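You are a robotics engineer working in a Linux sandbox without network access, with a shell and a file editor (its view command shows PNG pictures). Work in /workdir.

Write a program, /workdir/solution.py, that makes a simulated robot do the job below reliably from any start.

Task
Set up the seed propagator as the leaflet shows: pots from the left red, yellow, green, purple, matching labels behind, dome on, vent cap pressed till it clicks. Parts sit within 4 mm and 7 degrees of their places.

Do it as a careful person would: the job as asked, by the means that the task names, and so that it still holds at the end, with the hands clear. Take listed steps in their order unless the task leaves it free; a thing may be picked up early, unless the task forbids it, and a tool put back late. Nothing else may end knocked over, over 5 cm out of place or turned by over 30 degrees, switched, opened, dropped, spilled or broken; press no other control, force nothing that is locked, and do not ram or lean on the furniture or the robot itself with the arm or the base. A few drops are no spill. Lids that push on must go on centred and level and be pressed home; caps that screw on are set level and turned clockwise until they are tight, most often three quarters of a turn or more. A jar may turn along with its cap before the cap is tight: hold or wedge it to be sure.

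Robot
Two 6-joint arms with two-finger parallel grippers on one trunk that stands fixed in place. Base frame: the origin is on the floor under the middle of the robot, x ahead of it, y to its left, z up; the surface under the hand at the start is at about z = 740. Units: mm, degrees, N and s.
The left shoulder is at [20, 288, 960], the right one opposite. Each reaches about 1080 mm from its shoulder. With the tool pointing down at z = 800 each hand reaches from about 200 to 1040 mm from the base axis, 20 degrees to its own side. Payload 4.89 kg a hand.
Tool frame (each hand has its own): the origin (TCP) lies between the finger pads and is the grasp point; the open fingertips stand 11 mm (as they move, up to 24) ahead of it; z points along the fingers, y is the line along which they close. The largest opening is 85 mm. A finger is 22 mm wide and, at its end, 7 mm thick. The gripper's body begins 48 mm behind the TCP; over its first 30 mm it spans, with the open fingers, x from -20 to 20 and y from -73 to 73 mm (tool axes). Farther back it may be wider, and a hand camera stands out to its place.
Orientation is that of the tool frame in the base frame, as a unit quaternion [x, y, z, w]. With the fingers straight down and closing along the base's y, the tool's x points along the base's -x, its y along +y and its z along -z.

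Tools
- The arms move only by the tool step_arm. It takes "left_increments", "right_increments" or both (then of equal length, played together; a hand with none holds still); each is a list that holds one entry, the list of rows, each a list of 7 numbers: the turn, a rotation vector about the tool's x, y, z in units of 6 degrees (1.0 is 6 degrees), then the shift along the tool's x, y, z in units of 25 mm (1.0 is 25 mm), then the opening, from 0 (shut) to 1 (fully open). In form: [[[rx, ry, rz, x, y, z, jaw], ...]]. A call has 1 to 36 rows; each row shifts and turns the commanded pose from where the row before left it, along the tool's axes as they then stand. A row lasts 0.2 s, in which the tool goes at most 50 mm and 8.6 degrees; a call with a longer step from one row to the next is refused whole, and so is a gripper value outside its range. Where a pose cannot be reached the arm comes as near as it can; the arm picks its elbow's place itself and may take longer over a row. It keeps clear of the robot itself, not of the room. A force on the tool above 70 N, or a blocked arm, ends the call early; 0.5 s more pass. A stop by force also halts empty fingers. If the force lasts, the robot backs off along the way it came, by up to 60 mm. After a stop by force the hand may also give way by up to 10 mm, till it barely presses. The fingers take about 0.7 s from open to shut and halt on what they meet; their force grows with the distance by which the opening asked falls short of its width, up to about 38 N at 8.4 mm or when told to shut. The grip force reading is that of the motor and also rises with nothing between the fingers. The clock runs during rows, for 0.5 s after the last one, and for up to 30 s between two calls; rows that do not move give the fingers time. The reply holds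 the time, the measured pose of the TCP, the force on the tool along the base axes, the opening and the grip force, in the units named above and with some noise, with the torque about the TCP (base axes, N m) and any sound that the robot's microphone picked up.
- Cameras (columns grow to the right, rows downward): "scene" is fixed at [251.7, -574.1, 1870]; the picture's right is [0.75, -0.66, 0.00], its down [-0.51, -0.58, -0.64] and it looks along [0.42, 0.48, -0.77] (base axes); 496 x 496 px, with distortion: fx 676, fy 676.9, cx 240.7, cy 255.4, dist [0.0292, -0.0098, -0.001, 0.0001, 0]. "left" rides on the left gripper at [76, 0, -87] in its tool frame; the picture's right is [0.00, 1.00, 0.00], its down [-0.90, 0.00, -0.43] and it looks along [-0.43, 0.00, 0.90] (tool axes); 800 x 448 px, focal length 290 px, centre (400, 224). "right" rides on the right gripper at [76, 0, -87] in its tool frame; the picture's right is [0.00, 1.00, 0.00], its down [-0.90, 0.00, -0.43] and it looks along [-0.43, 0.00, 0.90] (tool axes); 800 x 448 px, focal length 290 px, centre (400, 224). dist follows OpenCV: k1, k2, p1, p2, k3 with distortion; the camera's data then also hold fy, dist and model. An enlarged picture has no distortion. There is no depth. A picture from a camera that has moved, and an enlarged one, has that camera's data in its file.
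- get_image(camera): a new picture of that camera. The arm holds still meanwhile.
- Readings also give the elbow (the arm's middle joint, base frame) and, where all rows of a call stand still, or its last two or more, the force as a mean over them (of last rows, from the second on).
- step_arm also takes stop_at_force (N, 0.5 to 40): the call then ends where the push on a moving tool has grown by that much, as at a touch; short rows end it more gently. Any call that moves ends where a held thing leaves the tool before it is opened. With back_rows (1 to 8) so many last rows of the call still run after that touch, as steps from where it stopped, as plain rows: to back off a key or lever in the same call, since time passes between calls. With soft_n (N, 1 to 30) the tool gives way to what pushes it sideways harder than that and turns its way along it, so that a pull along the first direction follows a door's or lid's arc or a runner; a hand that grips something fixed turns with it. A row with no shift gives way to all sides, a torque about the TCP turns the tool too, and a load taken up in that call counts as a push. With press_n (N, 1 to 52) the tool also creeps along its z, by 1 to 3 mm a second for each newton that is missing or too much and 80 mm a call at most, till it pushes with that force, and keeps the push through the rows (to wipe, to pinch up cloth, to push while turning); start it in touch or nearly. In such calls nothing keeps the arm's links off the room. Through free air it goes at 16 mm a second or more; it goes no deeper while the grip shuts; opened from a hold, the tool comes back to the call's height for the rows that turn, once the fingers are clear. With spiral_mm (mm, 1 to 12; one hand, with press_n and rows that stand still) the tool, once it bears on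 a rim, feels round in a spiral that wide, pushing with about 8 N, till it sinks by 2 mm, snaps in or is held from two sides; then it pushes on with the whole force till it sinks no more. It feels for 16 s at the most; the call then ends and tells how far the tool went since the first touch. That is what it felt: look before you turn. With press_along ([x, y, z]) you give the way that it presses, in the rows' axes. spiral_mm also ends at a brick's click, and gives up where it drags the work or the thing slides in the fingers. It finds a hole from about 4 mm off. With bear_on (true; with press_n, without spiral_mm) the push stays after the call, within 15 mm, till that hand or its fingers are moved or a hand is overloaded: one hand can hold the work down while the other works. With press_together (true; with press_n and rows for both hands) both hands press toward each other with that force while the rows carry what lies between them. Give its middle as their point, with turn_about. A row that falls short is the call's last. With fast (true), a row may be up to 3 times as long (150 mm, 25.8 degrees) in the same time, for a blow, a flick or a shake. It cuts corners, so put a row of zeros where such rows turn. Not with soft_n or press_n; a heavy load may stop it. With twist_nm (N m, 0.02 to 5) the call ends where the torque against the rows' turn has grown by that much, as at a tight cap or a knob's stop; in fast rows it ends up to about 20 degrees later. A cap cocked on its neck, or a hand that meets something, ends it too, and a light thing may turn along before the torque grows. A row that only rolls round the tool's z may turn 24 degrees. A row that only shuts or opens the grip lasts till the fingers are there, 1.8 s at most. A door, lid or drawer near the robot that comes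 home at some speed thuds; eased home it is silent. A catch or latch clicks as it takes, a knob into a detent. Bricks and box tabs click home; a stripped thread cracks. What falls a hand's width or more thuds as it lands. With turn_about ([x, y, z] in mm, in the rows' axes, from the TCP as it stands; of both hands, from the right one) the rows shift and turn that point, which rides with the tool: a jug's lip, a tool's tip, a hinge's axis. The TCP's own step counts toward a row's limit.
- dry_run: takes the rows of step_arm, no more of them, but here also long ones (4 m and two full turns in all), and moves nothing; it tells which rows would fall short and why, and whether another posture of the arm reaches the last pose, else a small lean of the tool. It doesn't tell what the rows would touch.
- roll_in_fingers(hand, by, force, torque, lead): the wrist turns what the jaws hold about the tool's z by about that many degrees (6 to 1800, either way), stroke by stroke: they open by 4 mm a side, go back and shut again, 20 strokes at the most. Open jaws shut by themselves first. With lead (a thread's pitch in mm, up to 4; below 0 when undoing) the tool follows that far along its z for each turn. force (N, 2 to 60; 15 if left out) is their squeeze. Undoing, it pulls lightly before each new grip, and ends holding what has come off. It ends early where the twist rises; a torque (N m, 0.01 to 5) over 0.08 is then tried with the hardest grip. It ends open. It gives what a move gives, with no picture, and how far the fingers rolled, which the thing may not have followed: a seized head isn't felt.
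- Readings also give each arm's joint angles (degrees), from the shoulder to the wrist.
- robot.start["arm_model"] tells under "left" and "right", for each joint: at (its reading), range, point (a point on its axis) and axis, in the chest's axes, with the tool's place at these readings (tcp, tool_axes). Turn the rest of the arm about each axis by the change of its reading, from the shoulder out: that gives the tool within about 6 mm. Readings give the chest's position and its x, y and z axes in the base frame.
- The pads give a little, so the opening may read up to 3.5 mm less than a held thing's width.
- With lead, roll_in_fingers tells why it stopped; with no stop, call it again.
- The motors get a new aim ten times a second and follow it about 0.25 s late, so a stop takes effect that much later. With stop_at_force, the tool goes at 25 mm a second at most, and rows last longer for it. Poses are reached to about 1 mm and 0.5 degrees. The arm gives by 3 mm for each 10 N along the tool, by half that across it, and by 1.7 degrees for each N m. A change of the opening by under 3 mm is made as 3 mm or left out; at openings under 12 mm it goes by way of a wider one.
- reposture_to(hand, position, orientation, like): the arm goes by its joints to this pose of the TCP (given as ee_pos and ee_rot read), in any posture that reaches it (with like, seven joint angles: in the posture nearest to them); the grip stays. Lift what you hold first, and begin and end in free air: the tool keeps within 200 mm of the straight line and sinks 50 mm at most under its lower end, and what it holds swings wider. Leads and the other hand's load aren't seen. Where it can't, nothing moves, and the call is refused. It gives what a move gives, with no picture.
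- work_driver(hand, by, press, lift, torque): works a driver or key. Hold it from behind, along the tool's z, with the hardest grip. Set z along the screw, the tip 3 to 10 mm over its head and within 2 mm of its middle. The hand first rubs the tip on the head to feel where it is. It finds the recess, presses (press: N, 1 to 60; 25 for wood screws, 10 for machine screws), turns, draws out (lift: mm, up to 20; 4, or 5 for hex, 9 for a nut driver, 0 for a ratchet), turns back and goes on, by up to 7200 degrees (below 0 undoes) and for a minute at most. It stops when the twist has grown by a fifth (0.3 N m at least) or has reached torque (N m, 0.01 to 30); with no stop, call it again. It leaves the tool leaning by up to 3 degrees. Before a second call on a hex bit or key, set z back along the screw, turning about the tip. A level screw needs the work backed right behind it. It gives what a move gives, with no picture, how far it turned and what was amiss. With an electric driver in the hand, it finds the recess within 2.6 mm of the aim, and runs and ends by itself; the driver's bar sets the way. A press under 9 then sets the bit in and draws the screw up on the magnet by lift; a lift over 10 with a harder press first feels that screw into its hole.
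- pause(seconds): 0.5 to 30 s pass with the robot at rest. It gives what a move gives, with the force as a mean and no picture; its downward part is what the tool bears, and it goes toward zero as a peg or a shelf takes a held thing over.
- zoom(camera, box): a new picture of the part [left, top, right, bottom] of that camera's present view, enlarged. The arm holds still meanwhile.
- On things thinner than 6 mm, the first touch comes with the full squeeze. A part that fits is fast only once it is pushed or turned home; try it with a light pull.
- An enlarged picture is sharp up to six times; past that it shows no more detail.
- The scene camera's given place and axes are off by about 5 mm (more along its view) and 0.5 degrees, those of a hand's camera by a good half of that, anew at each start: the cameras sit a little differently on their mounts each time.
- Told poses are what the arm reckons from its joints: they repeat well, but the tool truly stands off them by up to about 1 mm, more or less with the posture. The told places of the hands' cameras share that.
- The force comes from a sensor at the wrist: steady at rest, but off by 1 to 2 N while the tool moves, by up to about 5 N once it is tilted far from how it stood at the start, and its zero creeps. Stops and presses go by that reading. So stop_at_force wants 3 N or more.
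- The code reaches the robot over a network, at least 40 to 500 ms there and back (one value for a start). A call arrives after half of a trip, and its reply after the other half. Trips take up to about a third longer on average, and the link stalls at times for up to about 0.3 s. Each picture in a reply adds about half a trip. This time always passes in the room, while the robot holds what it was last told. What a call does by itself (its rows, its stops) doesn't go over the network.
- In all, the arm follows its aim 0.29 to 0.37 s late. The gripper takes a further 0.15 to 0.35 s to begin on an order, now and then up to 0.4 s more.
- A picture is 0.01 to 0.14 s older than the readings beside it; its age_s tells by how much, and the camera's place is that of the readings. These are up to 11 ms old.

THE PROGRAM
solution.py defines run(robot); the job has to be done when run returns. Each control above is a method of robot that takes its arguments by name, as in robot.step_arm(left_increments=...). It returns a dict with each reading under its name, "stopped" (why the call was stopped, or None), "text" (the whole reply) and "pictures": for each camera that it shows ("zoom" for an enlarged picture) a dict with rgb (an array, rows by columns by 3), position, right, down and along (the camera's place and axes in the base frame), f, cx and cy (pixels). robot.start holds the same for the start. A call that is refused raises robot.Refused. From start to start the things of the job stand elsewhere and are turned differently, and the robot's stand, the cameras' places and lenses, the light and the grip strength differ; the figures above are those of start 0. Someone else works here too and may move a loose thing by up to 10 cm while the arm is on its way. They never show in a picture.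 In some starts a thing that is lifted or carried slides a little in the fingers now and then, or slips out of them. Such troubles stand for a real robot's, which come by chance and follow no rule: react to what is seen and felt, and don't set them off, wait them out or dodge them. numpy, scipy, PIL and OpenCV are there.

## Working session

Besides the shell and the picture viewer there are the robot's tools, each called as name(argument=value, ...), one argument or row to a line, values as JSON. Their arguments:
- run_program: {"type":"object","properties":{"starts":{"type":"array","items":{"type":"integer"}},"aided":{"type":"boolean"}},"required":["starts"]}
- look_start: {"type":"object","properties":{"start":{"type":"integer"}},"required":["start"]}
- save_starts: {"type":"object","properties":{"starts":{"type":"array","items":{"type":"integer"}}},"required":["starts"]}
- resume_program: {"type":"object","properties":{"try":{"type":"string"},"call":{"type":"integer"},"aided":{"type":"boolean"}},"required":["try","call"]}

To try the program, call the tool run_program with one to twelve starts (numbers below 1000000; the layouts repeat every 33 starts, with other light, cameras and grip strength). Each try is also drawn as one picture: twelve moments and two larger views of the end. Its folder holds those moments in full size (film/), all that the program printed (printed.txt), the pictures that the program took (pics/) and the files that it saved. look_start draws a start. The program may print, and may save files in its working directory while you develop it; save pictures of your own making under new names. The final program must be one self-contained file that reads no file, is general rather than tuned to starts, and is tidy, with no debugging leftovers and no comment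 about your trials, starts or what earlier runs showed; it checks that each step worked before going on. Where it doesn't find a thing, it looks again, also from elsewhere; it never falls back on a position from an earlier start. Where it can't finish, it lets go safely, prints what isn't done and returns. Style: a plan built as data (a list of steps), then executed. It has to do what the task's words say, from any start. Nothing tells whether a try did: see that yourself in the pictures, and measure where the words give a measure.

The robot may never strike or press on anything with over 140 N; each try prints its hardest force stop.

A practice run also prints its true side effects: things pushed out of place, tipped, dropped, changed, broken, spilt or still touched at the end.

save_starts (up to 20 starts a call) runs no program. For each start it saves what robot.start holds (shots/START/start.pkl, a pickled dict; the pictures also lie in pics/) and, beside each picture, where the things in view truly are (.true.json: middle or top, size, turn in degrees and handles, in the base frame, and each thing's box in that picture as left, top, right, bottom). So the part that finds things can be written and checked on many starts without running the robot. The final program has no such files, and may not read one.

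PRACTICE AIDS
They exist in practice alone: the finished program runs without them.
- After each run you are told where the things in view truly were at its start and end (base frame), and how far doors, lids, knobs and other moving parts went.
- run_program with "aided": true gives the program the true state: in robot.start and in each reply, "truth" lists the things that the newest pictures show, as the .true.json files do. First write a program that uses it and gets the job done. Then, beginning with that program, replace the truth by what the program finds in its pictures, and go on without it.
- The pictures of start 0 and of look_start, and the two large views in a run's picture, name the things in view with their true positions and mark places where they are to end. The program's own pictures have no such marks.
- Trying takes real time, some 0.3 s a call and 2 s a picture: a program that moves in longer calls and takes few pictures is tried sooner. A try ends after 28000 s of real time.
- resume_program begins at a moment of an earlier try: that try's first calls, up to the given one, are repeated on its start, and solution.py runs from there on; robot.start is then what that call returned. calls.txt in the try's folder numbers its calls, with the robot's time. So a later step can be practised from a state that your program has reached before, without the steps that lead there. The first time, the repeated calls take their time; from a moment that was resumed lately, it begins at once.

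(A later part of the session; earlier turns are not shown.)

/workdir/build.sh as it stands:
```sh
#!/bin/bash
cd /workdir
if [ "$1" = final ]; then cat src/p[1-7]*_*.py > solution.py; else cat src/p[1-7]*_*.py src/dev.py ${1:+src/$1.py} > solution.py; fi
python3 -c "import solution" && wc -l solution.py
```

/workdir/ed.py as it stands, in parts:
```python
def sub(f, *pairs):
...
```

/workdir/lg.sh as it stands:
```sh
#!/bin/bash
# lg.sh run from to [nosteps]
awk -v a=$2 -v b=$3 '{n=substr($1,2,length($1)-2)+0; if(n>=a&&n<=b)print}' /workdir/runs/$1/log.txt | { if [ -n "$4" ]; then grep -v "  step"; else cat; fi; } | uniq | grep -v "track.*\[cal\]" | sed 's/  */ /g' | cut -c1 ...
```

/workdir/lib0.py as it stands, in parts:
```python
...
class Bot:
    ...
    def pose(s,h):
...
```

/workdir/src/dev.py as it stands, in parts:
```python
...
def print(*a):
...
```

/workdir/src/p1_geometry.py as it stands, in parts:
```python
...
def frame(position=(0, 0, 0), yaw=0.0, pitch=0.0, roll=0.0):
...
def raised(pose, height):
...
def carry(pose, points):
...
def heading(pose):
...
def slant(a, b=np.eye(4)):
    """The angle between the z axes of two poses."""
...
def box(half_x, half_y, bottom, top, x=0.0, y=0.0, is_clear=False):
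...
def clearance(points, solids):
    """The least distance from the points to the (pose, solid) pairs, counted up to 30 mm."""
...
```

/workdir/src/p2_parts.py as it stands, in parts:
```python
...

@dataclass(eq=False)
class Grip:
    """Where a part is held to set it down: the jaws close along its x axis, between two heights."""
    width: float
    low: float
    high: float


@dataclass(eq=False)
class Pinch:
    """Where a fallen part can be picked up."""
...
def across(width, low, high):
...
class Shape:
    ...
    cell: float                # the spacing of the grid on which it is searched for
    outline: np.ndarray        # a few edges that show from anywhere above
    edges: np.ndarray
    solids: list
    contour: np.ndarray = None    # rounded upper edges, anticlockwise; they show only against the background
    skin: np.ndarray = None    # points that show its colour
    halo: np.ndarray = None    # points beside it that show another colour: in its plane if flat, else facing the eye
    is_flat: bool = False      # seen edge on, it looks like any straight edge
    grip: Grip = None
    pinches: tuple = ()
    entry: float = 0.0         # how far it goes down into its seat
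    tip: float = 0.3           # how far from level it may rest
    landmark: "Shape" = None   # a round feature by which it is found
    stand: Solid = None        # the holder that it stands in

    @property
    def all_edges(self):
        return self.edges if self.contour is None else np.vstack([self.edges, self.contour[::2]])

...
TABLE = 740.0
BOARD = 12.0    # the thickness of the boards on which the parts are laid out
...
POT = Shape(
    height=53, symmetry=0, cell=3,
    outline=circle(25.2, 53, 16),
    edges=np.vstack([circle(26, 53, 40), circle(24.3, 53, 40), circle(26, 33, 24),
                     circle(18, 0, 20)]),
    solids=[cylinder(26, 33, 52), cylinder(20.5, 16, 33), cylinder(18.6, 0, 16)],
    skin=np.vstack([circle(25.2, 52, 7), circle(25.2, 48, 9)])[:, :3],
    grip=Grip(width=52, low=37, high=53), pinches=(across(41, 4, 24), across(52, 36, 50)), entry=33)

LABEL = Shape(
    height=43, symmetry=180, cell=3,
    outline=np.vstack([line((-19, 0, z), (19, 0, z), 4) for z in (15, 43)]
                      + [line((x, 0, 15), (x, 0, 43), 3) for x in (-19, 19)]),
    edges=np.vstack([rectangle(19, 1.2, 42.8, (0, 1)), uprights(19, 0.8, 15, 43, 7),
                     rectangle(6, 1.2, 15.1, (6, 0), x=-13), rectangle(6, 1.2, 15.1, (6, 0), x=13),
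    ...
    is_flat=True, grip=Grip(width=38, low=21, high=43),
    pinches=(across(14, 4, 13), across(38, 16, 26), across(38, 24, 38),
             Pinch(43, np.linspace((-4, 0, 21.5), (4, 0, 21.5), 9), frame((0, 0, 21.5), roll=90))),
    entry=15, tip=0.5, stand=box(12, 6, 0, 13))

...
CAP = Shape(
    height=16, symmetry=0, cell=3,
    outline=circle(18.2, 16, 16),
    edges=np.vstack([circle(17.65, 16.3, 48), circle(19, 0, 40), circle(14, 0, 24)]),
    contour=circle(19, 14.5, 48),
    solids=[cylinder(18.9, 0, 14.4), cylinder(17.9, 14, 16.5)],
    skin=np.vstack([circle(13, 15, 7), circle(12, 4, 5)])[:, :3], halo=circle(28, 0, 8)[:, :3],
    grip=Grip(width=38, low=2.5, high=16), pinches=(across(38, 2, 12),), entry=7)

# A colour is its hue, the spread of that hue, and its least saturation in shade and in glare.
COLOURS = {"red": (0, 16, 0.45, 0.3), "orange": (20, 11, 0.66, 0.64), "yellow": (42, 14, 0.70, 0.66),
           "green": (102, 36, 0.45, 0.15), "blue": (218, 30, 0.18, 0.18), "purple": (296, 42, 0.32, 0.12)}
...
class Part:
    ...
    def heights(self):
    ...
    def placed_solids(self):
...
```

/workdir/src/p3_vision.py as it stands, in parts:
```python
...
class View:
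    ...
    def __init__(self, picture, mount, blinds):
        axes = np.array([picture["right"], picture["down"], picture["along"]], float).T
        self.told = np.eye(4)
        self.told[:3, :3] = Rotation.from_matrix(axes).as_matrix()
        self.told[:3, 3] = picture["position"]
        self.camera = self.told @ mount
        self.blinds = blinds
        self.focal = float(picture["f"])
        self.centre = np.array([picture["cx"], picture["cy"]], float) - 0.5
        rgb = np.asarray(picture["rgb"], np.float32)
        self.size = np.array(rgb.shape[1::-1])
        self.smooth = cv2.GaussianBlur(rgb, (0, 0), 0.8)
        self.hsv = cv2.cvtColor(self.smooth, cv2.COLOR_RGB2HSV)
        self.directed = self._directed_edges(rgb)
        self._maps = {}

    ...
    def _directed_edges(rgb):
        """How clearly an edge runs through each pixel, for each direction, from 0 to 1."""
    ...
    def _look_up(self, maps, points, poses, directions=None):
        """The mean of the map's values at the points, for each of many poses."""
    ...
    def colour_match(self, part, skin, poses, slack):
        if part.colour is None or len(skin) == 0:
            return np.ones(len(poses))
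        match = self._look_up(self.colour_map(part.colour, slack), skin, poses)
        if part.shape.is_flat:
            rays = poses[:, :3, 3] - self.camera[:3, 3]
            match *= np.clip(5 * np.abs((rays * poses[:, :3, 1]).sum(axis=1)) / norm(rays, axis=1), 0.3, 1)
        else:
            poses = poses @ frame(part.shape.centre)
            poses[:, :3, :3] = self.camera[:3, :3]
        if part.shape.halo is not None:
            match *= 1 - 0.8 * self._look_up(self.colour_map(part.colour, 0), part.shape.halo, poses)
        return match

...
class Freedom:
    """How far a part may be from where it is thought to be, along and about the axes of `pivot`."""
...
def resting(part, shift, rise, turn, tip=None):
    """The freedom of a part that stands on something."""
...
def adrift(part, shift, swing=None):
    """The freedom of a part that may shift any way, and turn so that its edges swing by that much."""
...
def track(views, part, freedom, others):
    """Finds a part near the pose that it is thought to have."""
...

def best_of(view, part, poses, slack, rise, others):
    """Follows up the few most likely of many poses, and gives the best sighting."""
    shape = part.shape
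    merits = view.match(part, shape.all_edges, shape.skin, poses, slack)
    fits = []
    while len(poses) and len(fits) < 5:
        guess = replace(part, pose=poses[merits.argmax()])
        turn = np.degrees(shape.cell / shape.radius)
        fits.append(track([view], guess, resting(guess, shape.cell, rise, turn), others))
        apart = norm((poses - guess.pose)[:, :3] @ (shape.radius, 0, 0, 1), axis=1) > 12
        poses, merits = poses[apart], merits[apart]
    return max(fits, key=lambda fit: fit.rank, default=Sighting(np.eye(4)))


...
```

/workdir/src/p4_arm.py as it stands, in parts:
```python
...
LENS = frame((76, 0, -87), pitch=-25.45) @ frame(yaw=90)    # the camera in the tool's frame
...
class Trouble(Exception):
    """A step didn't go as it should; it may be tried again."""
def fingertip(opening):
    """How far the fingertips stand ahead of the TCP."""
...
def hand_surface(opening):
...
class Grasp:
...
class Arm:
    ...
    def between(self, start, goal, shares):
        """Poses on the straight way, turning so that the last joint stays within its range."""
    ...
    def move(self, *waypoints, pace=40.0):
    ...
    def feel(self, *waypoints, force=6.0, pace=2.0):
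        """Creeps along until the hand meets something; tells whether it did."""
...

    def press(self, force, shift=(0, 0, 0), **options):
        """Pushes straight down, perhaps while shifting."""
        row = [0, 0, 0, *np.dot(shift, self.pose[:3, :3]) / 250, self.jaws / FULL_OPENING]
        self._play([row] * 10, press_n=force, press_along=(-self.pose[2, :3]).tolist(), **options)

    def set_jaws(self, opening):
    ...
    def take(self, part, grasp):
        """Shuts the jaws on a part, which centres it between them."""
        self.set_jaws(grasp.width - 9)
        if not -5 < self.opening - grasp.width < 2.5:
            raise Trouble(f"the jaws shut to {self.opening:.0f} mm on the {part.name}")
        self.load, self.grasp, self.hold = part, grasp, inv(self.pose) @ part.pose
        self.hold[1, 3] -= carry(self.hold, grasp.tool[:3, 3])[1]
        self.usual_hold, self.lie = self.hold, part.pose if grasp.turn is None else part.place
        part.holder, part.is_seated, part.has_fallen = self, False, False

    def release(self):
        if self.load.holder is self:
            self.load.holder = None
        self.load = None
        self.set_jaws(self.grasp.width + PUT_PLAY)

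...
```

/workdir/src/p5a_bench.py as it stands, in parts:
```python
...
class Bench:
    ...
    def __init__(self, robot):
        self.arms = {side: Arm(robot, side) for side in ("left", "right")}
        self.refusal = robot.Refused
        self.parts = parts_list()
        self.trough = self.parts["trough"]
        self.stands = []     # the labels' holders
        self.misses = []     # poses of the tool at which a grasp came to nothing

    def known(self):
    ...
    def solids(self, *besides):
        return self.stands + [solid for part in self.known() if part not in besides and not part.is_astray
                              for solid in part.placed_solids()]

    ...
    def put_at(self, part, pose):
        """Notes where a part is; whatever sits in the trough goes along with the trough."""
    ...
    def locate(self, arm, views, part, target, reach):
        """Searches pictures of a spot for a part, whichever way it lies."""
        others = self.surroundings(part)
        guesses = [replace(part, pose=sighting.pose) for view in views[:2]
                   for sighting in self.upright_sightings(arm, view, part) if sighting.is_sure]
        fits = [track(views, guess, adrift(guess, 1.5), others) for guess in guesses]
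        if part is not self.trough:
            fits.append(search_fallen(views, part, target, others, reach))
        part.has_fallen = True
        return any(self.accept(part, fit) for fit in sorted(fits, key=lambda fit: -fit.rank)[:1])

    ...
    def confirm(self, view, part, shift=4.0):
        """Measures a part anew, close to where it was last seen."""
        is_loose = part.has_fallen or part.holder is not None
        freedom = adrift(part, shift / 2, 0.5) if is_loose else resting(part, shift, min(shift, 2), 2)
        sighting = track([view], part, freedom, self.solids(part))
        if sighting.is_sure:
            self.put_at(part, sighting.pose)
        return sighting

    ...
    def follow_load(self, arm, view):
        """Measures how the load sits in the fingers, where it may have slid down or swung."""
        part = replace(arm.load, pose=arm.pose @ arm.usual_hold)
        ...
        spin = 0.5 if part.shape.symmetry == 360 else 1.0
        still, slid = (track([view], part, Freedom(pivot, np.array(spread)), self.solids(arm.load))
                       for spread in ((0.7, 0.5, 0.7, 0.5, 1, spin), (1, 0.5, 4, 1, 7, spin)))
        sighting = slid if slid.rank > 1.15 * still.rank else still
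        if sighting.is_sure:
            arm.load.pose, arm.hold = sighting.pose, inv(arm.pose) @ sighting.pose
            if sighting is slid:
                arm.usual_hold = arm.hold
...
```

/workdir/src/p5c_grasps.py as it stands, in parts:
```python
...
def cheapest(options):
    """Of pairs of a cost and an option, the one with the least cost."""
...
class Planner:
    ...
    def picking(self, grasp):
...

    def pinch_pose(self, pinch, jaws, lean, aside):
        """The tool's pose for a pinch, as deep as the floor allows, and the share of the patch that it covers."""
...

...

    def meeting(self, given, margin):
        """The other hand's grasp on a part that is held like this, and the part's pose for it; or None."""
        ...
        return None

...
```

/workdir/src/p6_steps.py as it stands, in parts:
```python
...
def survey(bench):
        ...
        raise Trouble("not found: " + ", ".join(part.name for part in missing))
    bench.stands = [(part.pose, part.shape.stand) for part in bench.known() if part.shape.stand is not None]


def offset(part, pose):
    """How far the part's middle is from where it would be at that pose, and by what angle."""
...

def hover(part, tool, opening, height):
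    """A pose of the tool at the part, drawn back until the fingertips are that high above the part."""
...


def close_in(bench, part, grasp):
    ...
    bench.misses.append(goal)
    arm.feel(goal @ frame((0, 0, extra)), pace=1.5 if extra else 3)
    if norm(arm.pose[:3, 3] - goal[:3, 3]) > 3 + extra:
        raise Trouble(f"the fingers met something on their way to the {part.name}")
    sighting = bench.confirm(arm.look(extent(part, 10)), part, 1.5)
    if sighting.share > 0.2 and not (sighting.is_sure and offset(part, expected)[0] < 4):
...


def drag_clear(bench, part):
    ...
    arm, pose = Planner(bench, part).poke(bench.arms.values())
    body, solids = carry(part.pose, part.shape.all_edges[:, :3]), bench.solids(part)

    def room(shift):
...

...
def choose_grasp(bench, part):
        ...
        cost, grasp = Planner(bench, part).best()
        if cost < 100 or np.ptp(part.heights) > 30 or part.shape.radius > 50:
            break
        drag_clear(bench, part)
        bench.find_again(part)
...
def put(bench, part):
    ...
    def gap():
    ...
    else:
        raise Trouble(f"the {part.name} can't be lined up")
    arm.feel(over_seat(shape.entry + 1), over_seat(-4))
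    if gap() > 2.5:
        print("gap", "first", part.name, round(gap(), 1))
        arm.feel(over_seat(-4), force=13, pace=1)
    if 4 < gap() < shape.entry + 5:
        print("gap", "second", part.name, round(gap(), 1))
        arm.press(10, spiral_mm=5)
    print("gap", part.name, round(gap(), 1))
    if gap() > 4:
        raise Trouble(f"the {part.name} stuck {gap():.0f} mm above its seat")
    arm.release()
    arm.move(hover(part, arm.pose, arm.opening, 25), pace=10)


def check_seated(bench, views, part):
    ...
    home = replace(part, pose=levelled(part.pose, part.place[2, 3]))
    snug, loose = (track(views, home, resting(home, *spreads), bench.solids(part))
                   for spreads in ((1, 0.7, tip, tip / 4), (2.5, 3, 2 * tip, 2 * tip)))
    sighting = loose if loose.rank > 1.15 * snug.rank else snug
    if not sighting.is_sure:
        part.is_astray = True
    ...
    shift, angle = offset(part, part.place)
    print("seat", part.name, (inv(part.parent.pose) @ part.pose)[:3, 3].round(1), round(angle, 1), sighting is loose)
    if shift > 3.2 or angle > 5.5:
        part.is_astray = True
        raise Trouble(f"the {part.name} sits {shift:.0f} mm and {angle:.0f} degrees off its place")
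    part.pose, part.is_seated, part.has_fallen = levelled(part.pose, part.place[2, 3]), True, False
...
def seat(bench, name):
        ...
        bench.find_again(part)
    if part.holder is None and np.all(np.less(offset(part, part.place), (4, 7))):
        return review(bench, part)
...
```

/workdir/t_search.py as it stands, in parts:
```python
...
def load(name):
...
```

View /workdir/tmp/a.jpg

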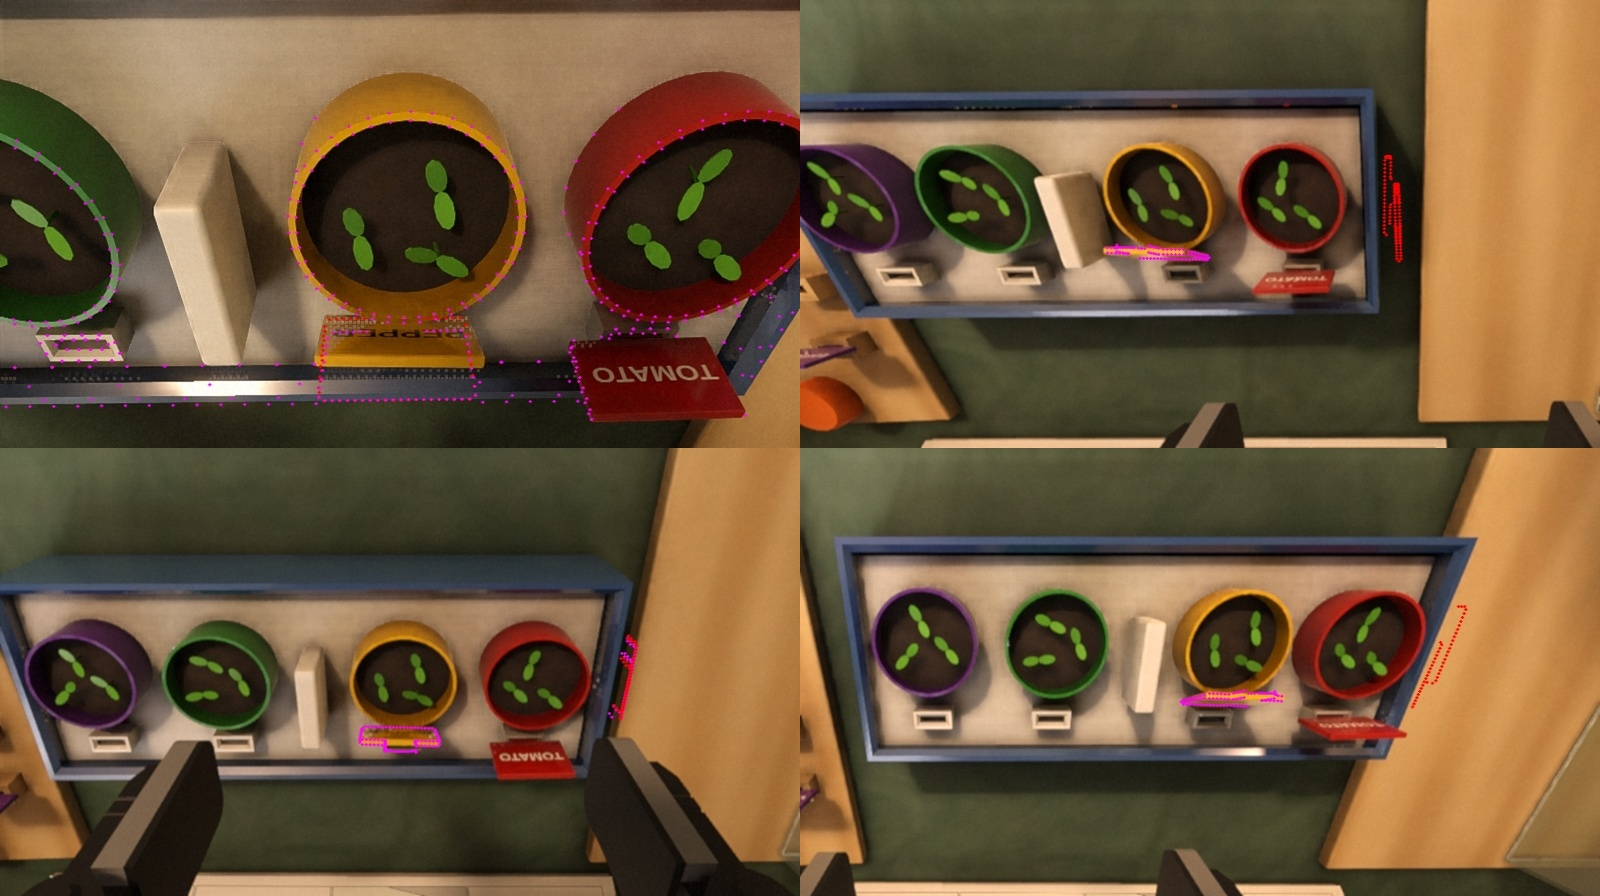

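```bash
cd /workdir && cp -r src tmp/src_021 && python3 - <<'EOF'
from ed import *
# ---- parts
between('p2_parts.py','@dataclass(eq=False)\nclass Grip','@dataclass(eq=False)\nclass Shape','''@dataclass(eq=False)
class Grip:
    """Where a part is held: the jaws close along its x axis, between two heights."""
    width: float
    low: float
    high: float


''')
sub('p2_parts.py',
 '''    grip: Grip = None
    pinches: tuple = ()
''','''    grip: Grip = None          # where it is held to set it down
    pinches: tuple = ()        # the grips by which it can be picked up when it has fallen
''',
 'pinches=(across(41, 4, 24), across(52, 36, 50))','pinches=(Grip(41, 4, 24), Grip(52, 36, 50))',
 '''    pinches=(across(14, 4, 13), across(38, 16, 26), across(38, 24, 38),
             Pinch(43, np.linspace((-4, 0, 21.5), (4, 0, 21.5), 9), frame((0, 0, 21.5), roll=90))),
''','''    pinches=(Grip(14, 4, 13), Grip(38, 16, 26), Grip(38, 24, 38)),
''',
 'pinches=(across(38, 2, 12),)','pinches=(Grip(38, 2, 12),)',
 '"red": (0, 16, 0.45, 0.3)','"red": (2, 13, 0.58, 0.3)')
# ---- vision
sub('p3_vision.py',
 '''        self.directed = self._directed_edges(rgb)
''','''        self.glare = np.clip((self.hsv[..., 2] - 220 - 40 * self.hsv[..., 1]) / 10, 0, 1)
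        self.directed = self._directed_edges(rgb)
''',
 '''            rays = poses[:, :3, 3] - self.camera[:3, 3]
''','''            match = np.minimum(match + 0.7 * np.abs(poses[:, 2, 1]) * self._look_up(self.glare, skin, poses), 1)
            rays = poses[:, :3, 3] - self.camera[:3, 3]
''',
 '''def best_of(view''','''def track_either(views, part, snug, loose, others):
    """Tracks a part within a snug freedom, unless a loose one fits clearly better; tells whether it does."""
    fits = [track(views, part, freedom, others) for freedom in (snug, loose)]
    is_loose = bool(fits[1].rank > 1.15 * fits[0].rank)
    return fits[is_loose], is_loose


def best_of(view''')
# ---- arm
sub('p4_arm.py',
 '''    def press(self, force, shift=(0, 0, 0), **options):''','''    def press(self, force, shift=(0, 0, 0)):''',
 'press_along=(-self.pose[2, :3]).tolist(), **options)','press_along=(-self.pose[2, :3]).tolist())',
 '''            raise Trouble(f"the jaws shut to {self.opening:.0f} mm on the {part.name}")
''','''            width, part.has_fallen = self.opening, True
            self.set_jaws(grasp.opening)
            raise Trouble(f"the jaws shut to {width:.0f} mm on the {part.name}")
''',
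 '''    def release(self):''','''    def correct_hold(self, rise):
        """Notes that the load is higher than it looked, which means nearer to the camera."""
        ray = self.load.middle - (self.pose @ LENS)[:3, 3]
        self.load.pose = frame(ray / ray[2] * rise) @ self.load.pose
        self.hold = self.usual_hold = inv(self.pose) @ self.load.pose

    def release(self):''')
# ---- bench
sub('p5a_bench.py',
 "        self.stands = []     # the labels' holders","        self.fixtures = []   # the labels' holders and the board that they are on",
 "return self.stands + [","return self.fixtures + [",
 "for fit in sorted(fits, key=lambda fit: -fit.rank)[:1])","for fit in sorted(fits, key=lambda fit: -fit.rank))",
 '''        is_loose = part.has_fallen or part.holder is not None
        freedom = adrift(part, shift / 2, 0.5) if is_loose else resting(part, shift, min(shift, 2), 2)
        sighting = track([view], part, freedom, self.solids(part))
        if sighting.is_sure:
            self.put_at(part, sighting.pose)
''','''        is_adrift = part.has_fallen or part.holder is not None
        snug = adrift(part, shift / 2, 0.5) if is_adrift else resting(part, shift, min(shift, 2), 2)
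        sighting, is_loose = track_either([view], part, snug, adrift(part, 2, 1.5), self.solids(part))
        if sighting.is_sure:
            part.has_fallen |= is_loose
            self.put_at(part, sighting.pose)
''',
 '''        still, slid = (track([view], part, Freedom(pivot, np.array(spread)), self.solids(arm.load))
                       for spread in ((0.7, 0.5, 0.7, 0.5, 1, spin), (1, 0.5, 4, 1, 7, spin)))
        sighting = slid if slid.rank > 1.15 * still.rank else still
''','''        still, slid = (Freedom(pivot, np.array(spread))
                       for spread in ((0.7, 0.5, 0.7, 0.5, 1, spin), (1, 0.5, 4, 1, 7, spin)))
        sighting, has_slid = track_either([view], part, still, slid, self.solids(arm.load))
''',
 "            if sighting is slid:","            if has_slid:")
# ---- planner
between('p5c_grasps.py','    def pinch_pose','    def meeting(self','''    def pinch_pose(self, grip, jaws, lean, aside):
        """The tool's pose for a pinch, as deep as the floor allows, and the share of the grip that it covers."""
        down, tip = -(self.part.pose @ jaws)[2, :3], fingertip(grip.width)
        tool = jaws @ frame(pitch=np.degrees(np.arctan2(down[0], down[2])) + lean) @ frame((aside, 0, 8 - tip))
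        hand = hand_surface(grip.width + 4)
        tool = tool @ frame((0, 0, min(carry(self.part.pose @ tool, hand)[:, 2].min() - self.floor, 0)))
        patch = carry(inv(tool), np.linspace((0, 0, grip.low), (0, 0, grip.high), 9))
        is_free = clearance(carry(self.part.pose @ tool, hand), self.part.placed_solids()) > 0.7
        return tool, is_free * np.mean((np.abs(patch[:, 0]) < 11) & (patch[:, 2] < tip + 0.3))

    def pinches(self):
        """The grasps that only pick the part up, with their costs."""
        spins = (90,) if self.shape.symmetry else range(0, 180, 20)
        asides = (0, 4, -4, 8, -8, 11, -11) if self.shape.is_flat else (0, 5, -5)
        for grip, spin, aside in product(self.shape.pinches, spins, asides):
            jaws = frame((0, 0, (grip.low + grip.high) / 2), spin)
            if abs((self.part.pose @ jaws)[2, 1]) > 0.7:
                continue
            poses = [self.pinch_pose(grip, jaws, lean, aside) for lean in (0, 6, -6, 12, -12, 20, -20, 30, -30)]
            for arm, flip in product(self.bench.arms.values(), (0, 180)):
                grasps = [(Grasp(arm, tool @ frame(yaw=flip), grip.width), cover) for tool, cover in poses if cover > 0.5]
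                yield cheapest((self.picking(grasp) + 20 * (1 - cover), grasp) for grasp, cover in grasps)

''')
# ---- steps
sub('p6_steps.py',
 '''    bench.stands = [(part.pose, part.shape.stand) for part in bench.known() if part.shape.stand is not None]
''','''    labels = [part for part in bench.known() if part.shape is LABEL]
    level = frame((0, 0, TABLE), np.median([heading(label.pose) for label in labels]))
    outline = np.vstack([carry(inv(level) @ part.pose, part.shape.edges[:, :3])
                         for part in bench.known() if part.shape in (POT, LABEL, CAP)])
    low, high = outline.min(axis=0)[:2], outline.max(axis=0)[:2]
    board = box(*(high - low) / 2 + BOARD_MARGIN, 0, BOARD - 3, *(low + high) / 2)
    bench.fixtures = [(level, board)] + [(label.pose, LABEL.stand) for label in labels]
''',
 '''    arm.feel(goal @ frame((0, 0, extra)), pace=1.5 if extra else 3)
    if norm(arm.pose[:3, 3] - goal[:3, 3]) > 3 + extra:
        raise Trouble(f"the fingers met something on their way to the {part.name}")
''','''    has_touched = arm.feel(goal @ frame((0, 0, extra)), pace=1.5 if extra else 3)
    if norm(arm.pose[:3, 3] - goal[:3, 3]) > 3 + extra:
        raise Trouble(f"the fingers met something on their way to the {part.name}")
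    if has_touched:
        arm.move(raised(arm.pose, 1))
''',
 '''    body, solids = carry(part.pose, part.shape.all_edges[:, :3]), bench.solids(part)
''','''    body = carry(part.pose, part.shape.all_edges[:, :3])
    solids = [(place, solid) for place, solid in bench.solids(part)
              if carry(place, solid.centre + solid.half)[2] > part.heights.min() + 1]
''',
 '''        if cost < 100 or np.ptp(part.heights) > 30 or part.shape.radius > 50:
            break
''','''        is_awkward = np.ptp(part.heights) < 30 and (cost > 100 or len(bench.misses) > 1)
        if part.shape.radius > 50 or not (is_awkward or cost > 200):
            break
''',
 '''    else:
        raise Trouble(f"the {part.name} can't be lined up")
''','''    else:
        arm.grasp.turn = None
        raise Trouble(f"the {part.name} can't be lined up from this grasp")
''',
 '''    if 4 < gap() < shape.entry + 5:
        print("gap", "second", part.name, round(gap(), 1))
        arm.press(10, spiral_mm=5)
    print("gap", part.name, round(gap(), 1))
    if gap() > 4:
        raise Trouble(f"the {part.name} stuck {gap():.0f} mm above its seat")
''','''    print("gap", part.name, round(gap(), 1))
    if gap() > 4:
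        if shape.is_flat and abs(shape.entry - gap()) < 6:
            arm.correct_hold(shape.entry - gap())
        raise Trouble(f"the {part.name} stuck {gap():.0f} mm above its seat")
''',
 '''    snug, loose = (track(views, home, resting(home, *spreads), bench.solids(part))
                   for spreads in ((1, 0.7, tip, tip / 4), (2.5, 3, 2 * tip, 2 * tip)))
    sighting = loose if loose.rank > 1.15 * snug.rank else snug
''','''    snug, loose = resting(home, 1, 0.7, tip, tip / 4), resting(home, 2.5, 3, 2 * tip, 2 * tip)
    sighting, is_loose = track_either(views, home, snug, loose, bench.solids(part))
''',
 '''round(angle, 1), sighting is loose)
    if shift > 3.2 or angle > 5.5:
        part.is_astray = True
''','''round(angle, 1), is_loose)
    if not is_home(part):
        part.has_fallen = True
''',
 "np.all(np.less(offset(part, part.place), (4, 7)))","is_home(part)",
 '''def hover(part''','''def is_home(part):
    shift, angle = offset(part, part.place)
    return shift < 3.2 and angle < 5.5


def hover(part''')
sub('p2_parts.py','ROW = (','BOARD_MARGIN = (5, 15)    # how far the seedlings\' board reaches past the things on it\nROW = (')
EOF
./build.sh && python3 - <<'EOF'
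import json,glob
for d in sorted(glob.glob('/workdir/shots/*'))[:3]:
    for f in sorted(glob.glob(d+'/pics/*scene*.true.json'))[:1]:
        t=json.load(open(f)); t=t if isinstance(t,list) else t.get('things',t)
        for x in t:
            if any(k in x['name'] for k in ('board','pot','label','cap','tray','mat')): print(d[-3:],x['name'],x.get('centre') or x.get('top'),x.get('size'),x.get('yaw'))
EOF
```

```text
1887 solution.py
s/0 pot plate [817.0, 326.0, 769.0] [290.0, 100.0, 34.0] 0.0
s/0 red seedling pot [792.0, -213.0, 778.0] [52.0, 52.0, 53.0] -90.0
s/0 tomato label [857.0, -127.0, 773.0] [38.0, 3.0, 43.0] -90.0
s/0 yellow seedling pot [705.0, -127.0, 778.0] [52.0, 52.0, 53.0] -90.0
s/0 pepper label [899.0, -213.0, 773.0] [38.0, 3.0, 43.0] -90.0
s/0 green seedling pot [783.0, -134.0, 778.0] [52.0, 52.0, 53.0] 88.0
s/0 basil label [857.0, -213.0, 773.0] [38.0, 3.0, 43.0] -90.0
s/0 purple seedling pot [705.0, -213.0, 778.0] [52.0, 52.0, 53.0] -90.0
s/0 eggplant label [899.0, -127.0, 773.0] [38.0, 3.0, 43.0] -90.0
s/0 vent cap [945.0, -170.0, 760.0] [38.0, 38.0, 16.0] -90.0
s/1 pot plate [817.0, 326.0, 769.0] [290.0, 100.0, 34.0] 0.0
s/1 red seedling pot [791.0, -212.0, 778.0] [52.0, 52.0, 53.0] -88.0
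s/1 tomato label [852.0, -123.0, 773.0] [38.0, 3.0, 43.0] -88.0
s/1 yellow seedling pot [700.0, -129.0, 778.0] [52.0, 52.0, 53.0] -88.0
s/1 pepper label [898.0, -207.0, 773.0] [38.0, 3.0, 43.0] -88.0
s/1 green seedling pot [787.0, -126.0, 778.0] [52.0, 52.0, 53.0] -88.0
s/1 basil label [856.0, -209.0, 773.0] [38.0, 3.0, 43.0] -88.0
s/1 purple seedling pot [704.0, -215.0, 778.0] [52.0, 52.0, 53.0] -88.0
s/1 eggplant label [894.0, -121.0, 773.0] [38.0, 3.0, 43.0] -88.0
s/1 vent cap [942.0, -162.0, 760.0] [38.0, 38.0, 16.0] -88.0
s/1 seedling board [814.0, -168.0, 753.0] [150.0, 305.0, 26.0] -88.0
s/1 dome board [817.0, 390.0, 746.0] [240.0, 305.0, 12.0] -90.0
/10 pot plate [867.0, 276.0, 769.0] [290.0, 100.0, 34.0] 0.0
/10 red seedling pot [842.0, -263.0, 778.0] [52.0, 52.0, 53.0] -90.0
/10 tomato label [907.0, -177.0, 773.0] [38.0, 3.0, 43.0] -90.0
/10 yellow seedling pot [755.0, -177.0, 778.0] [52.0, 52.0, 53.0] -90.0
/10 pepper label [949.0, -263.0, 773.0] [38.0, 3.0, 43.0] -90.0
/10 green seedling pot [830.0, -180.0, 778.0] [52.0, 52.0, 53.0] -176.0
/10 basil label [907.0, -263.0, 773.0] [38.0, 3.0, 43.0] -90.0
/10 purple seedling pot [755.0, -263.0, 778.0] [52.0, 52.0, 53.0] -90.0
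/10 eggplant label [949.0, -177.0, 773.0] [38.0, 3.0, 43.0] -90.0
/10 vent cap [995.0, -220.0, 760.0] [38.0, 38.0, 16.0] -90.0
```

```bash
cd /workdir && sed -i 's/BOARD_MARGIN = (5, 15)/BOARD_MARGIN = (5, 10)/' src/p2_parts.py && cat > t_conf.py <<'EOF'
from harness import *
n=Counter()
def err(part,pose,t):
    return (carry(pose,(0,0,part.shape.height/2))-t['centre']).round(1)
for run in sys.argv[1:]:
    for f,views,part,others in fits(run):
        t=f['truth']
        if f['kind']!='track' or f['held'] or not t or 'centre' not in t or len(f.get('calls',[0]))>1: continue
        sp=f['arg'][1]
        if not ((sp[0],sp[2]) in ((4,2),(1.5,1.5),(2,2),(0.75,0.75))): continue
        v=views()
        a=track(v,part,Freedom(*f['arg']),others); b=track(v,part,adrift(part,2,1.5),others)
        k=part.name.split()[-1]; n[k]+=1
        ea,eb=err(part,a.pose,t),err(part,b.pose,t)
        if b.rank>1.15*a.rank and b.is_sure or (a.is_sure and norm(ea)>3.5):
            n[k+' loose']+=1
            print(run,f['call'],part.name,'tilt',t.get('tilt'),f"| s{a.support:.2f} m{a.merit:.2f}",ea,f"t{slant(a.pose):.0f} | s{b.support:.2f} m{b.merit:.2f}",eb,f"t{slant(b.pose):.0f}", f"{b.rank/max(a.rank,1e-6):.2f}",flush=True)
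print(n)
EOF
export OMP_NUM_THREADS=1; (python3 t_conf.py 021_start34 021_start36 021_start45 019_start7 019_start10 017_start1 017_start3 017_start4 > tmp/c1.txt &) ; timeout 570 python3 t_conf.py 021_start40 021_start41 019_start11 019_start16 017_start5 017_start6 017_start8 017_start9 017_start12 017_start13 > tmp/c2.txt; sleep 5; cat tmp/c1.txt tmp/c2.txt
```

```text
021_start34 180 red label tilt 5 | s0.93 m0.81 [ 3.5 -1.  -1.5] t1 | s1.00 m0.76 [ 2.5 -1.   0.4] t5 1.04
021_start34 183 red label tilt 5 | s0.98 m0.78 [ 3.6 -1.1 -0.4] t1 | s0.95 m0.78 [ 2.4 -1.1  0.9] t5 0.99
021_start34 239 yellow label tilt 4 | s0.76 m0.62 [ 4.7  2.6 -4. ] t0 | s1.00 m0.78 [-0.7  1.3  2.4] t4 1.77
021_start34 241 yellow label tilt 4 | s0.82 m0.65 [ 5.1  0.3 -3.9] t0 | s1.00 m0.81 [-0.5  1.2  2.2] t4 1.61
021_start34 244 yellow label tilt 4 | s0.83 m0.67 [ 6.5  0.4 -2.8] t0 | s0.82 m0.69 [ 4.5  0.6 -1.1] t3 1.05
021_start34 448 green label tilt 4 | s0.68 m0.56 [-0.6  1.7  1.1] t0 | s0.98 m0.75 [-0.3  1.7  2.5] t4 1.93
021_start34 450 green label tilt 4 | s0.71 m0.56 [-1.   1.8  1.3] t0 | s0.96 m0.78 [-0.4  1.8  2.2] t4 1.91
021_start34 453 green label tilt 4 | s0.76 m0.62 [-1.   1.7  1.8] t0 | s1.00 m0.84 [-0.   1.7  1.6] t7 1.79
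021_start34 456 green label tilt 4 | s0.79 m0.71 [ 8.   0.6 -5.1] t2 | s1.00 m0.84 [-0.1  1.9  1.7] t7 1.60
021_start34 458 green label tilt 4 | s0.86 m0.76 [ 8.1  0.8 -5.1] t1 | s0.88 m0.76 [ 8.2  0.8 -5.2] t1 1.02
021_start34 461 green label tilt 4 | s0.78 m0.62 [ 5.1  0.7 -0.4] t1 | s0.70 m0.57 [ 6.6  0.5 -0.9] t7 0.81
021_start34 464 green label tilt 4 | s0.82 m0.64 [ 3.2  0.9 -3.6] t2 | s0.98 m0.80 [-0.4  1.6  2.3] t3 1.59
021_start34 467 green label tilt 4 | s0.83 m0.68 [ 3.1  1.2 -1.3] t1 | s1.00 m0.83 [-0.6  1.8  2.6] t4 1.49
021_start34 476 purple label tilt 4 | s0.71 m0.54 [-1.3  1.1  1.3] t0 | s0.98 m0.76 [-0.7  1.1  2.3] t3 1.95
021_start34 478 purple label tilt 4 | s0.76 m0.57 [-1.1  1.2  1.6] t0 | s0.98 m0.77 [-0.5  1.2  2.5] t3 1.74
021_start34 481 purple label tilt 4 | s0.82 m0.59 [-0.7  1.2  1.3] t0 | s1.00 m0.81 [-0.6  1.2  2.5] t4 1.68
021_start36 160 red label tilt 11 | s0.61 m0.67 [-6.5 -1.3  5.8] t1 | s0.91 m0.79 [-2.2 -0.6 -0.5] t6 1.74
021_start36 163 red label tilt 11 | s0.70 m0.68 [-7.9 -1.8  7. ] t1 | s0.80 m0.78 [-3.  -0.6  1.2] t10 1.30
021_start36 166 red label tilt 11 | s0.74 m0.64 [-10.2   0.7   7.3] t2 | s0.82 m0.67 [-9.1  0.6  6.3] t3 1.18
021_start36 246 green label tilt 5 | s0.73 m0.61 [-0.7 -0.5 -0.7] t0 | s0.96 m0.81 [ 0.  -0.5  0.6] t5 1.78
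021_start36 249 green label tilt 5 | s0.74 m0.59 [-0.9 -0.6  0.1] t0 | s1.00 m0.84 [ 0.3 -0.6  0.7] t5 1.92
021_start45 260 green label tilt 11 | s0.50 m0.42 [-3.8  0.5 -0.8] t0 | s1.00 m0.75 [-0.4  0.5  0. ] t10 2.96
021_start45 262 green label tilt 11 | s0.62 m0.47 [-4.3  0.5 -1. ] t1 | s1.00 m0.75 [-0.5  0.5 -0.2] t11 2.07
021_start45 265 green label tilt 11 | s0.46 m0.45 [-4.4  0.7 -0.8] t2 | s0.90 m0.75 [-0.2  0.7 -0.2] t11 2.63
017_start4 161 yellow label tilt 0 | s0.81 m0.72 [ 7.5 -0.8 -6.9] t1 | s0.49 m0.37 [ 9.6 -8.8 -8.5] t5 0.31
Counter({'label': 91, 'pot': 70, 'label loose': 25, 'plate': 18, 'dome': 11, 'cap': 10})
021_start40 254 green label tilt 11 | s0.60 m0.44 [-3.8 -0.9 -1.2] t0 | s0.98 m0.79 [-0.8 -0.9 -0.2] t10 2.45
021_start40 256 green label tilt 11 | s0.60 m0.48 [-3.6 -0.7 -1. ] t0 | s0.98 m0.80 [-0.8 -0.8  0.2] t10 2.34
021_start40 259 green label tilt 11 | s0.64 m0.44 [-3.3 -0.6 -1.2] t1 | s1.00 m0.80 [-0.5 -0.7 -0.3] t11 2.28
021_start41 216 yellow label tilt 0 | s0.82 m0.77 [-1.1  0.2  0.2] t0 | s0.94 m0.79 [-1.5  0.3  0.3] t1 1.17
021_start41 358 dome tilt 0 | s0.80 m0.69 [1.5 0.4 3.5] t0 | s0.80 m0.69 [1.5 0.5 3.5] t0 1.00
Counter({'label': 96, 'pot': 86, 'cap': 27, 'plate': 23, 'dome': 22, 'label loose': 4, 'dome loose': 1})
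```

```bash
cd /workdir && cat > t_conf2.py <<'EOF'
from harness import *
res={}
def err(part,pose,t): return carry(pose,(0,0,part.shape.height/2))-t['centre']
for run in sys.argv[1:]:
    last=None
    for f,views,part,others in fits(run):
        t=f['truth']
        if f['kind']!='track' or f['held'] or not t or 'centre' not in t or len(f.get('calls',[0]))>1 or part.shape is not LABEL or t['tilt']>20: continue
        sp=f['arg'][1]
        if (sp[0],sp[2])==(4,2): last=(part.name,views()[0]); continue
        if (sp[0],sp[2])!=(1.5,1.5) or not last or last[0]!=part.name: continue
        v=views()[0]; h=last[1]
        ray=np.array(t['centre'])-h.camera[:3,3]; ray/=norm(ray)
        out=[]
        for d in (0,8,-8):
            p=replace(part,pose=frame(np.array(t['centre'])-(0,0,21.5)+d*ray,heading(part.pose)))
            for name,vs,sh in (('h2',[h],2),('h4',[h],4),('g2',[v],2),('hg2',[h,v],2),('hg4',[h,v],4)):
                s,_=track_either(vs,p,resting(p,4 if name[0]=='h' and 'g' not in name else 1.5,2,2),adrift(p,sh,1.5),others)
                e=err(p,s.pose,t); res.setdefault((name,d),[]).append((abs(e@ray),s.is_sure,t['tilt']>2))
for k,r in sorted(res.items()):
    r=np.array(r); print(k,len(r),'bad',int(((r[:,0]>3.5)&(r[:,1]>0)).sum()),'unsure',int((r[:,1]==0).sum()),'median %.1f'%np.median(r[:,0]),'bad tilted',int(((r[:,0]>3.5)&(r[:,1]>0)&(r[:,2]>0)).sum()),'of',int(r[:,2].sum()))
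EOF
export OMP_NUM_THREADS=1; (python3 t_conf2.py 021_start34 021_start36 021_start45 021_start40 019_start7 019_start10 017_start4 > tmp/c1.txt &) ; timeout 570 python3 t_conf2.py 019_start11 019_start16 017_start5 017_start6 017_start8 017_start9 017_start12 > tmp/c2.txt; sleep 20; cat tmp/c1.txt tmp/c2.txt; ./lg.sh 017_start4 30 165 | grep "yellow label" | cut -c1-140
```

```text
('g2', -8) 29 bad 1 unsure 0 median 1.0 bad tilted 1 of 10
('g2', 0) 29 bad 0 unsure 0 median 0.4 bad tilted 0 of 10
('g2', 8) 29 bad 3 unsure 0 median 0.4 bad tilted 3 of 10
('h2', -8) 29 bad 0 unsure 0 median 1.0 bad tilted 0 of 10
('h2', 0) 29 bad 0 unsure 0 median 0.5 bad tilted 0 of 10
('h2', 8) 29 bad 3 unsure 0 median 0.3 bad tilted 3 of 10
('h4', -8) 29 bad 0 unsure 0 median 0.8 bad tilted 0 of 10
('h4', 0) 29 bad 0 unsure 0 median 0.5 bad tilted 0 of 10
('h4', 8) 29 bad 0 unsure 0 median 0.4 bad tilted 0 of 10
('hg2', -8) 29 bad 0 unsure 0 median 0.7 bad tilted 0 of 10
('hg2', 0) 29 bad 0 unsure 0 median 0.7 bad tilted 0 of 10
('hg2', 8) 29 bad 2 unsure 0 median 0.6 bad tilted 2 of 10
('hg4', -8) 29 bad 0 unsure 0 median 0.7 bad tilted 0 of 10
('hg4', 0) 29 bad 0 unsure 0 median 0.7 bad tilted 0 of 10
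('hg4', 8) 29 bad 0 unsure 0 median 0.6 bad tilted 0 of 10
('g2', -8) 28 bad 0 unsure 0 median 0.8 bad tilted 0 of 0
('g2', 0) 28 bad 0 unsure 0 median 0.4 bad tilted 0 of 0
('g2', 8) 28 bad 2 unsure 0 median 0.8 bad tilted 0 of 0
('h2', -8) 28 bad 0 unsure 0 median 0.7 bad tilted 0 of 0
('h2', 0) 28 bad 0 unsure 0 median 0.4 bad tilted 0 of 0
('h2', 8) 28 bad 0 unsure 0 median 0.4 bad tilted 0 of 0
('h4', -8) 28 bad 0 unsure 0 median 0.7 bad tilted 0 of 0
('h4', 0) 28 bad 0 unsure 0 median 0.4 bad tilted 0 of 0
('h4', 8) 28 bad 0 unsure 0 median 0.4 bad tilted 0 of 0
('hg2', -8) 28 bad 0 unsure 0 median 0.5 bad tilted 0 of 0
('hg2', 0) 28 bad 0 unsure 0 median 0.5 bad tilted 0 of 0
('hg2', 8) 28 bad 0 unsure 0 median 0.5 bad tilted 0 of 0
('hg4', -8) 28 bad 0 unsure 0 median 0.6 bad tilted 0 of 0
('hg4', 0) 28 bad 0 unsure 0 median 0.5 bad tilted 0 of 0
('hg4', 8) 28 bad 0 unsure 0 median 0.5 bad tilted 0 of 0
[31] search yellow label OK h1.00 s0.55 c0.45 m0.21 [823.3 317.1 751.9] 179.9 t0.0 ERR [-7.570e+01 4.801e+02 4.000e-01] 89.9 tilt 0.0/0
[31] search yellow label OK h1.00 s0.55 c0.48 m0.24 [826.8 318.4 740. ] 179.8 t0.0 ERR [-72.2 481.4 -11.5] 89.8 tilt 0.0/0
[33] search yellow label no h1.00 s0.69 c0.31 m0.25 [669.2 365.3 752.1] 89.9 t0.3 ERR [-229.9 528.3 0.6] -0.1 tilt 0.3/0
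[33] search yellow label OK h1.00 s0.97 c0.92 m0.65 [ 905.2 -172.5 739.9] 89.8 t0.2 ERR [ 6.3 -9.5 -11.6] -0.2 tilt 0.2/0
[158] route yellow label right lean 30 yaw 0 turn 0
[161] track yellow label OK h1.00 s0.65 c0.95 m0.58 [ 906.4 -163.8 744.5] -90.1 t0.5 ERR [ 7.6 -0.8 -7. ] -0.1 tilt 0.5/0
[161] route yellow label right lean 30 yaw 0 turn 0
[164] track yellow label OK h1.00 s0.86 c0.97 m0.78 [ 898.4 -163.1 751.4] -90.1 t0.5 ERR [-0.4 -0.1 -0.1] -0.1 tilt 0.5/0
[164] route yellow label right lean 30 yaw 0 turn 0
```

```bash
cd /workdir && sed -i 's/snug, adrift(part, 2, 1.5), self/snug, adrift(part, 4, 1.5), self/' src/p5a_bench.py && ./build.sh
```

```text
1887 solution.py
```

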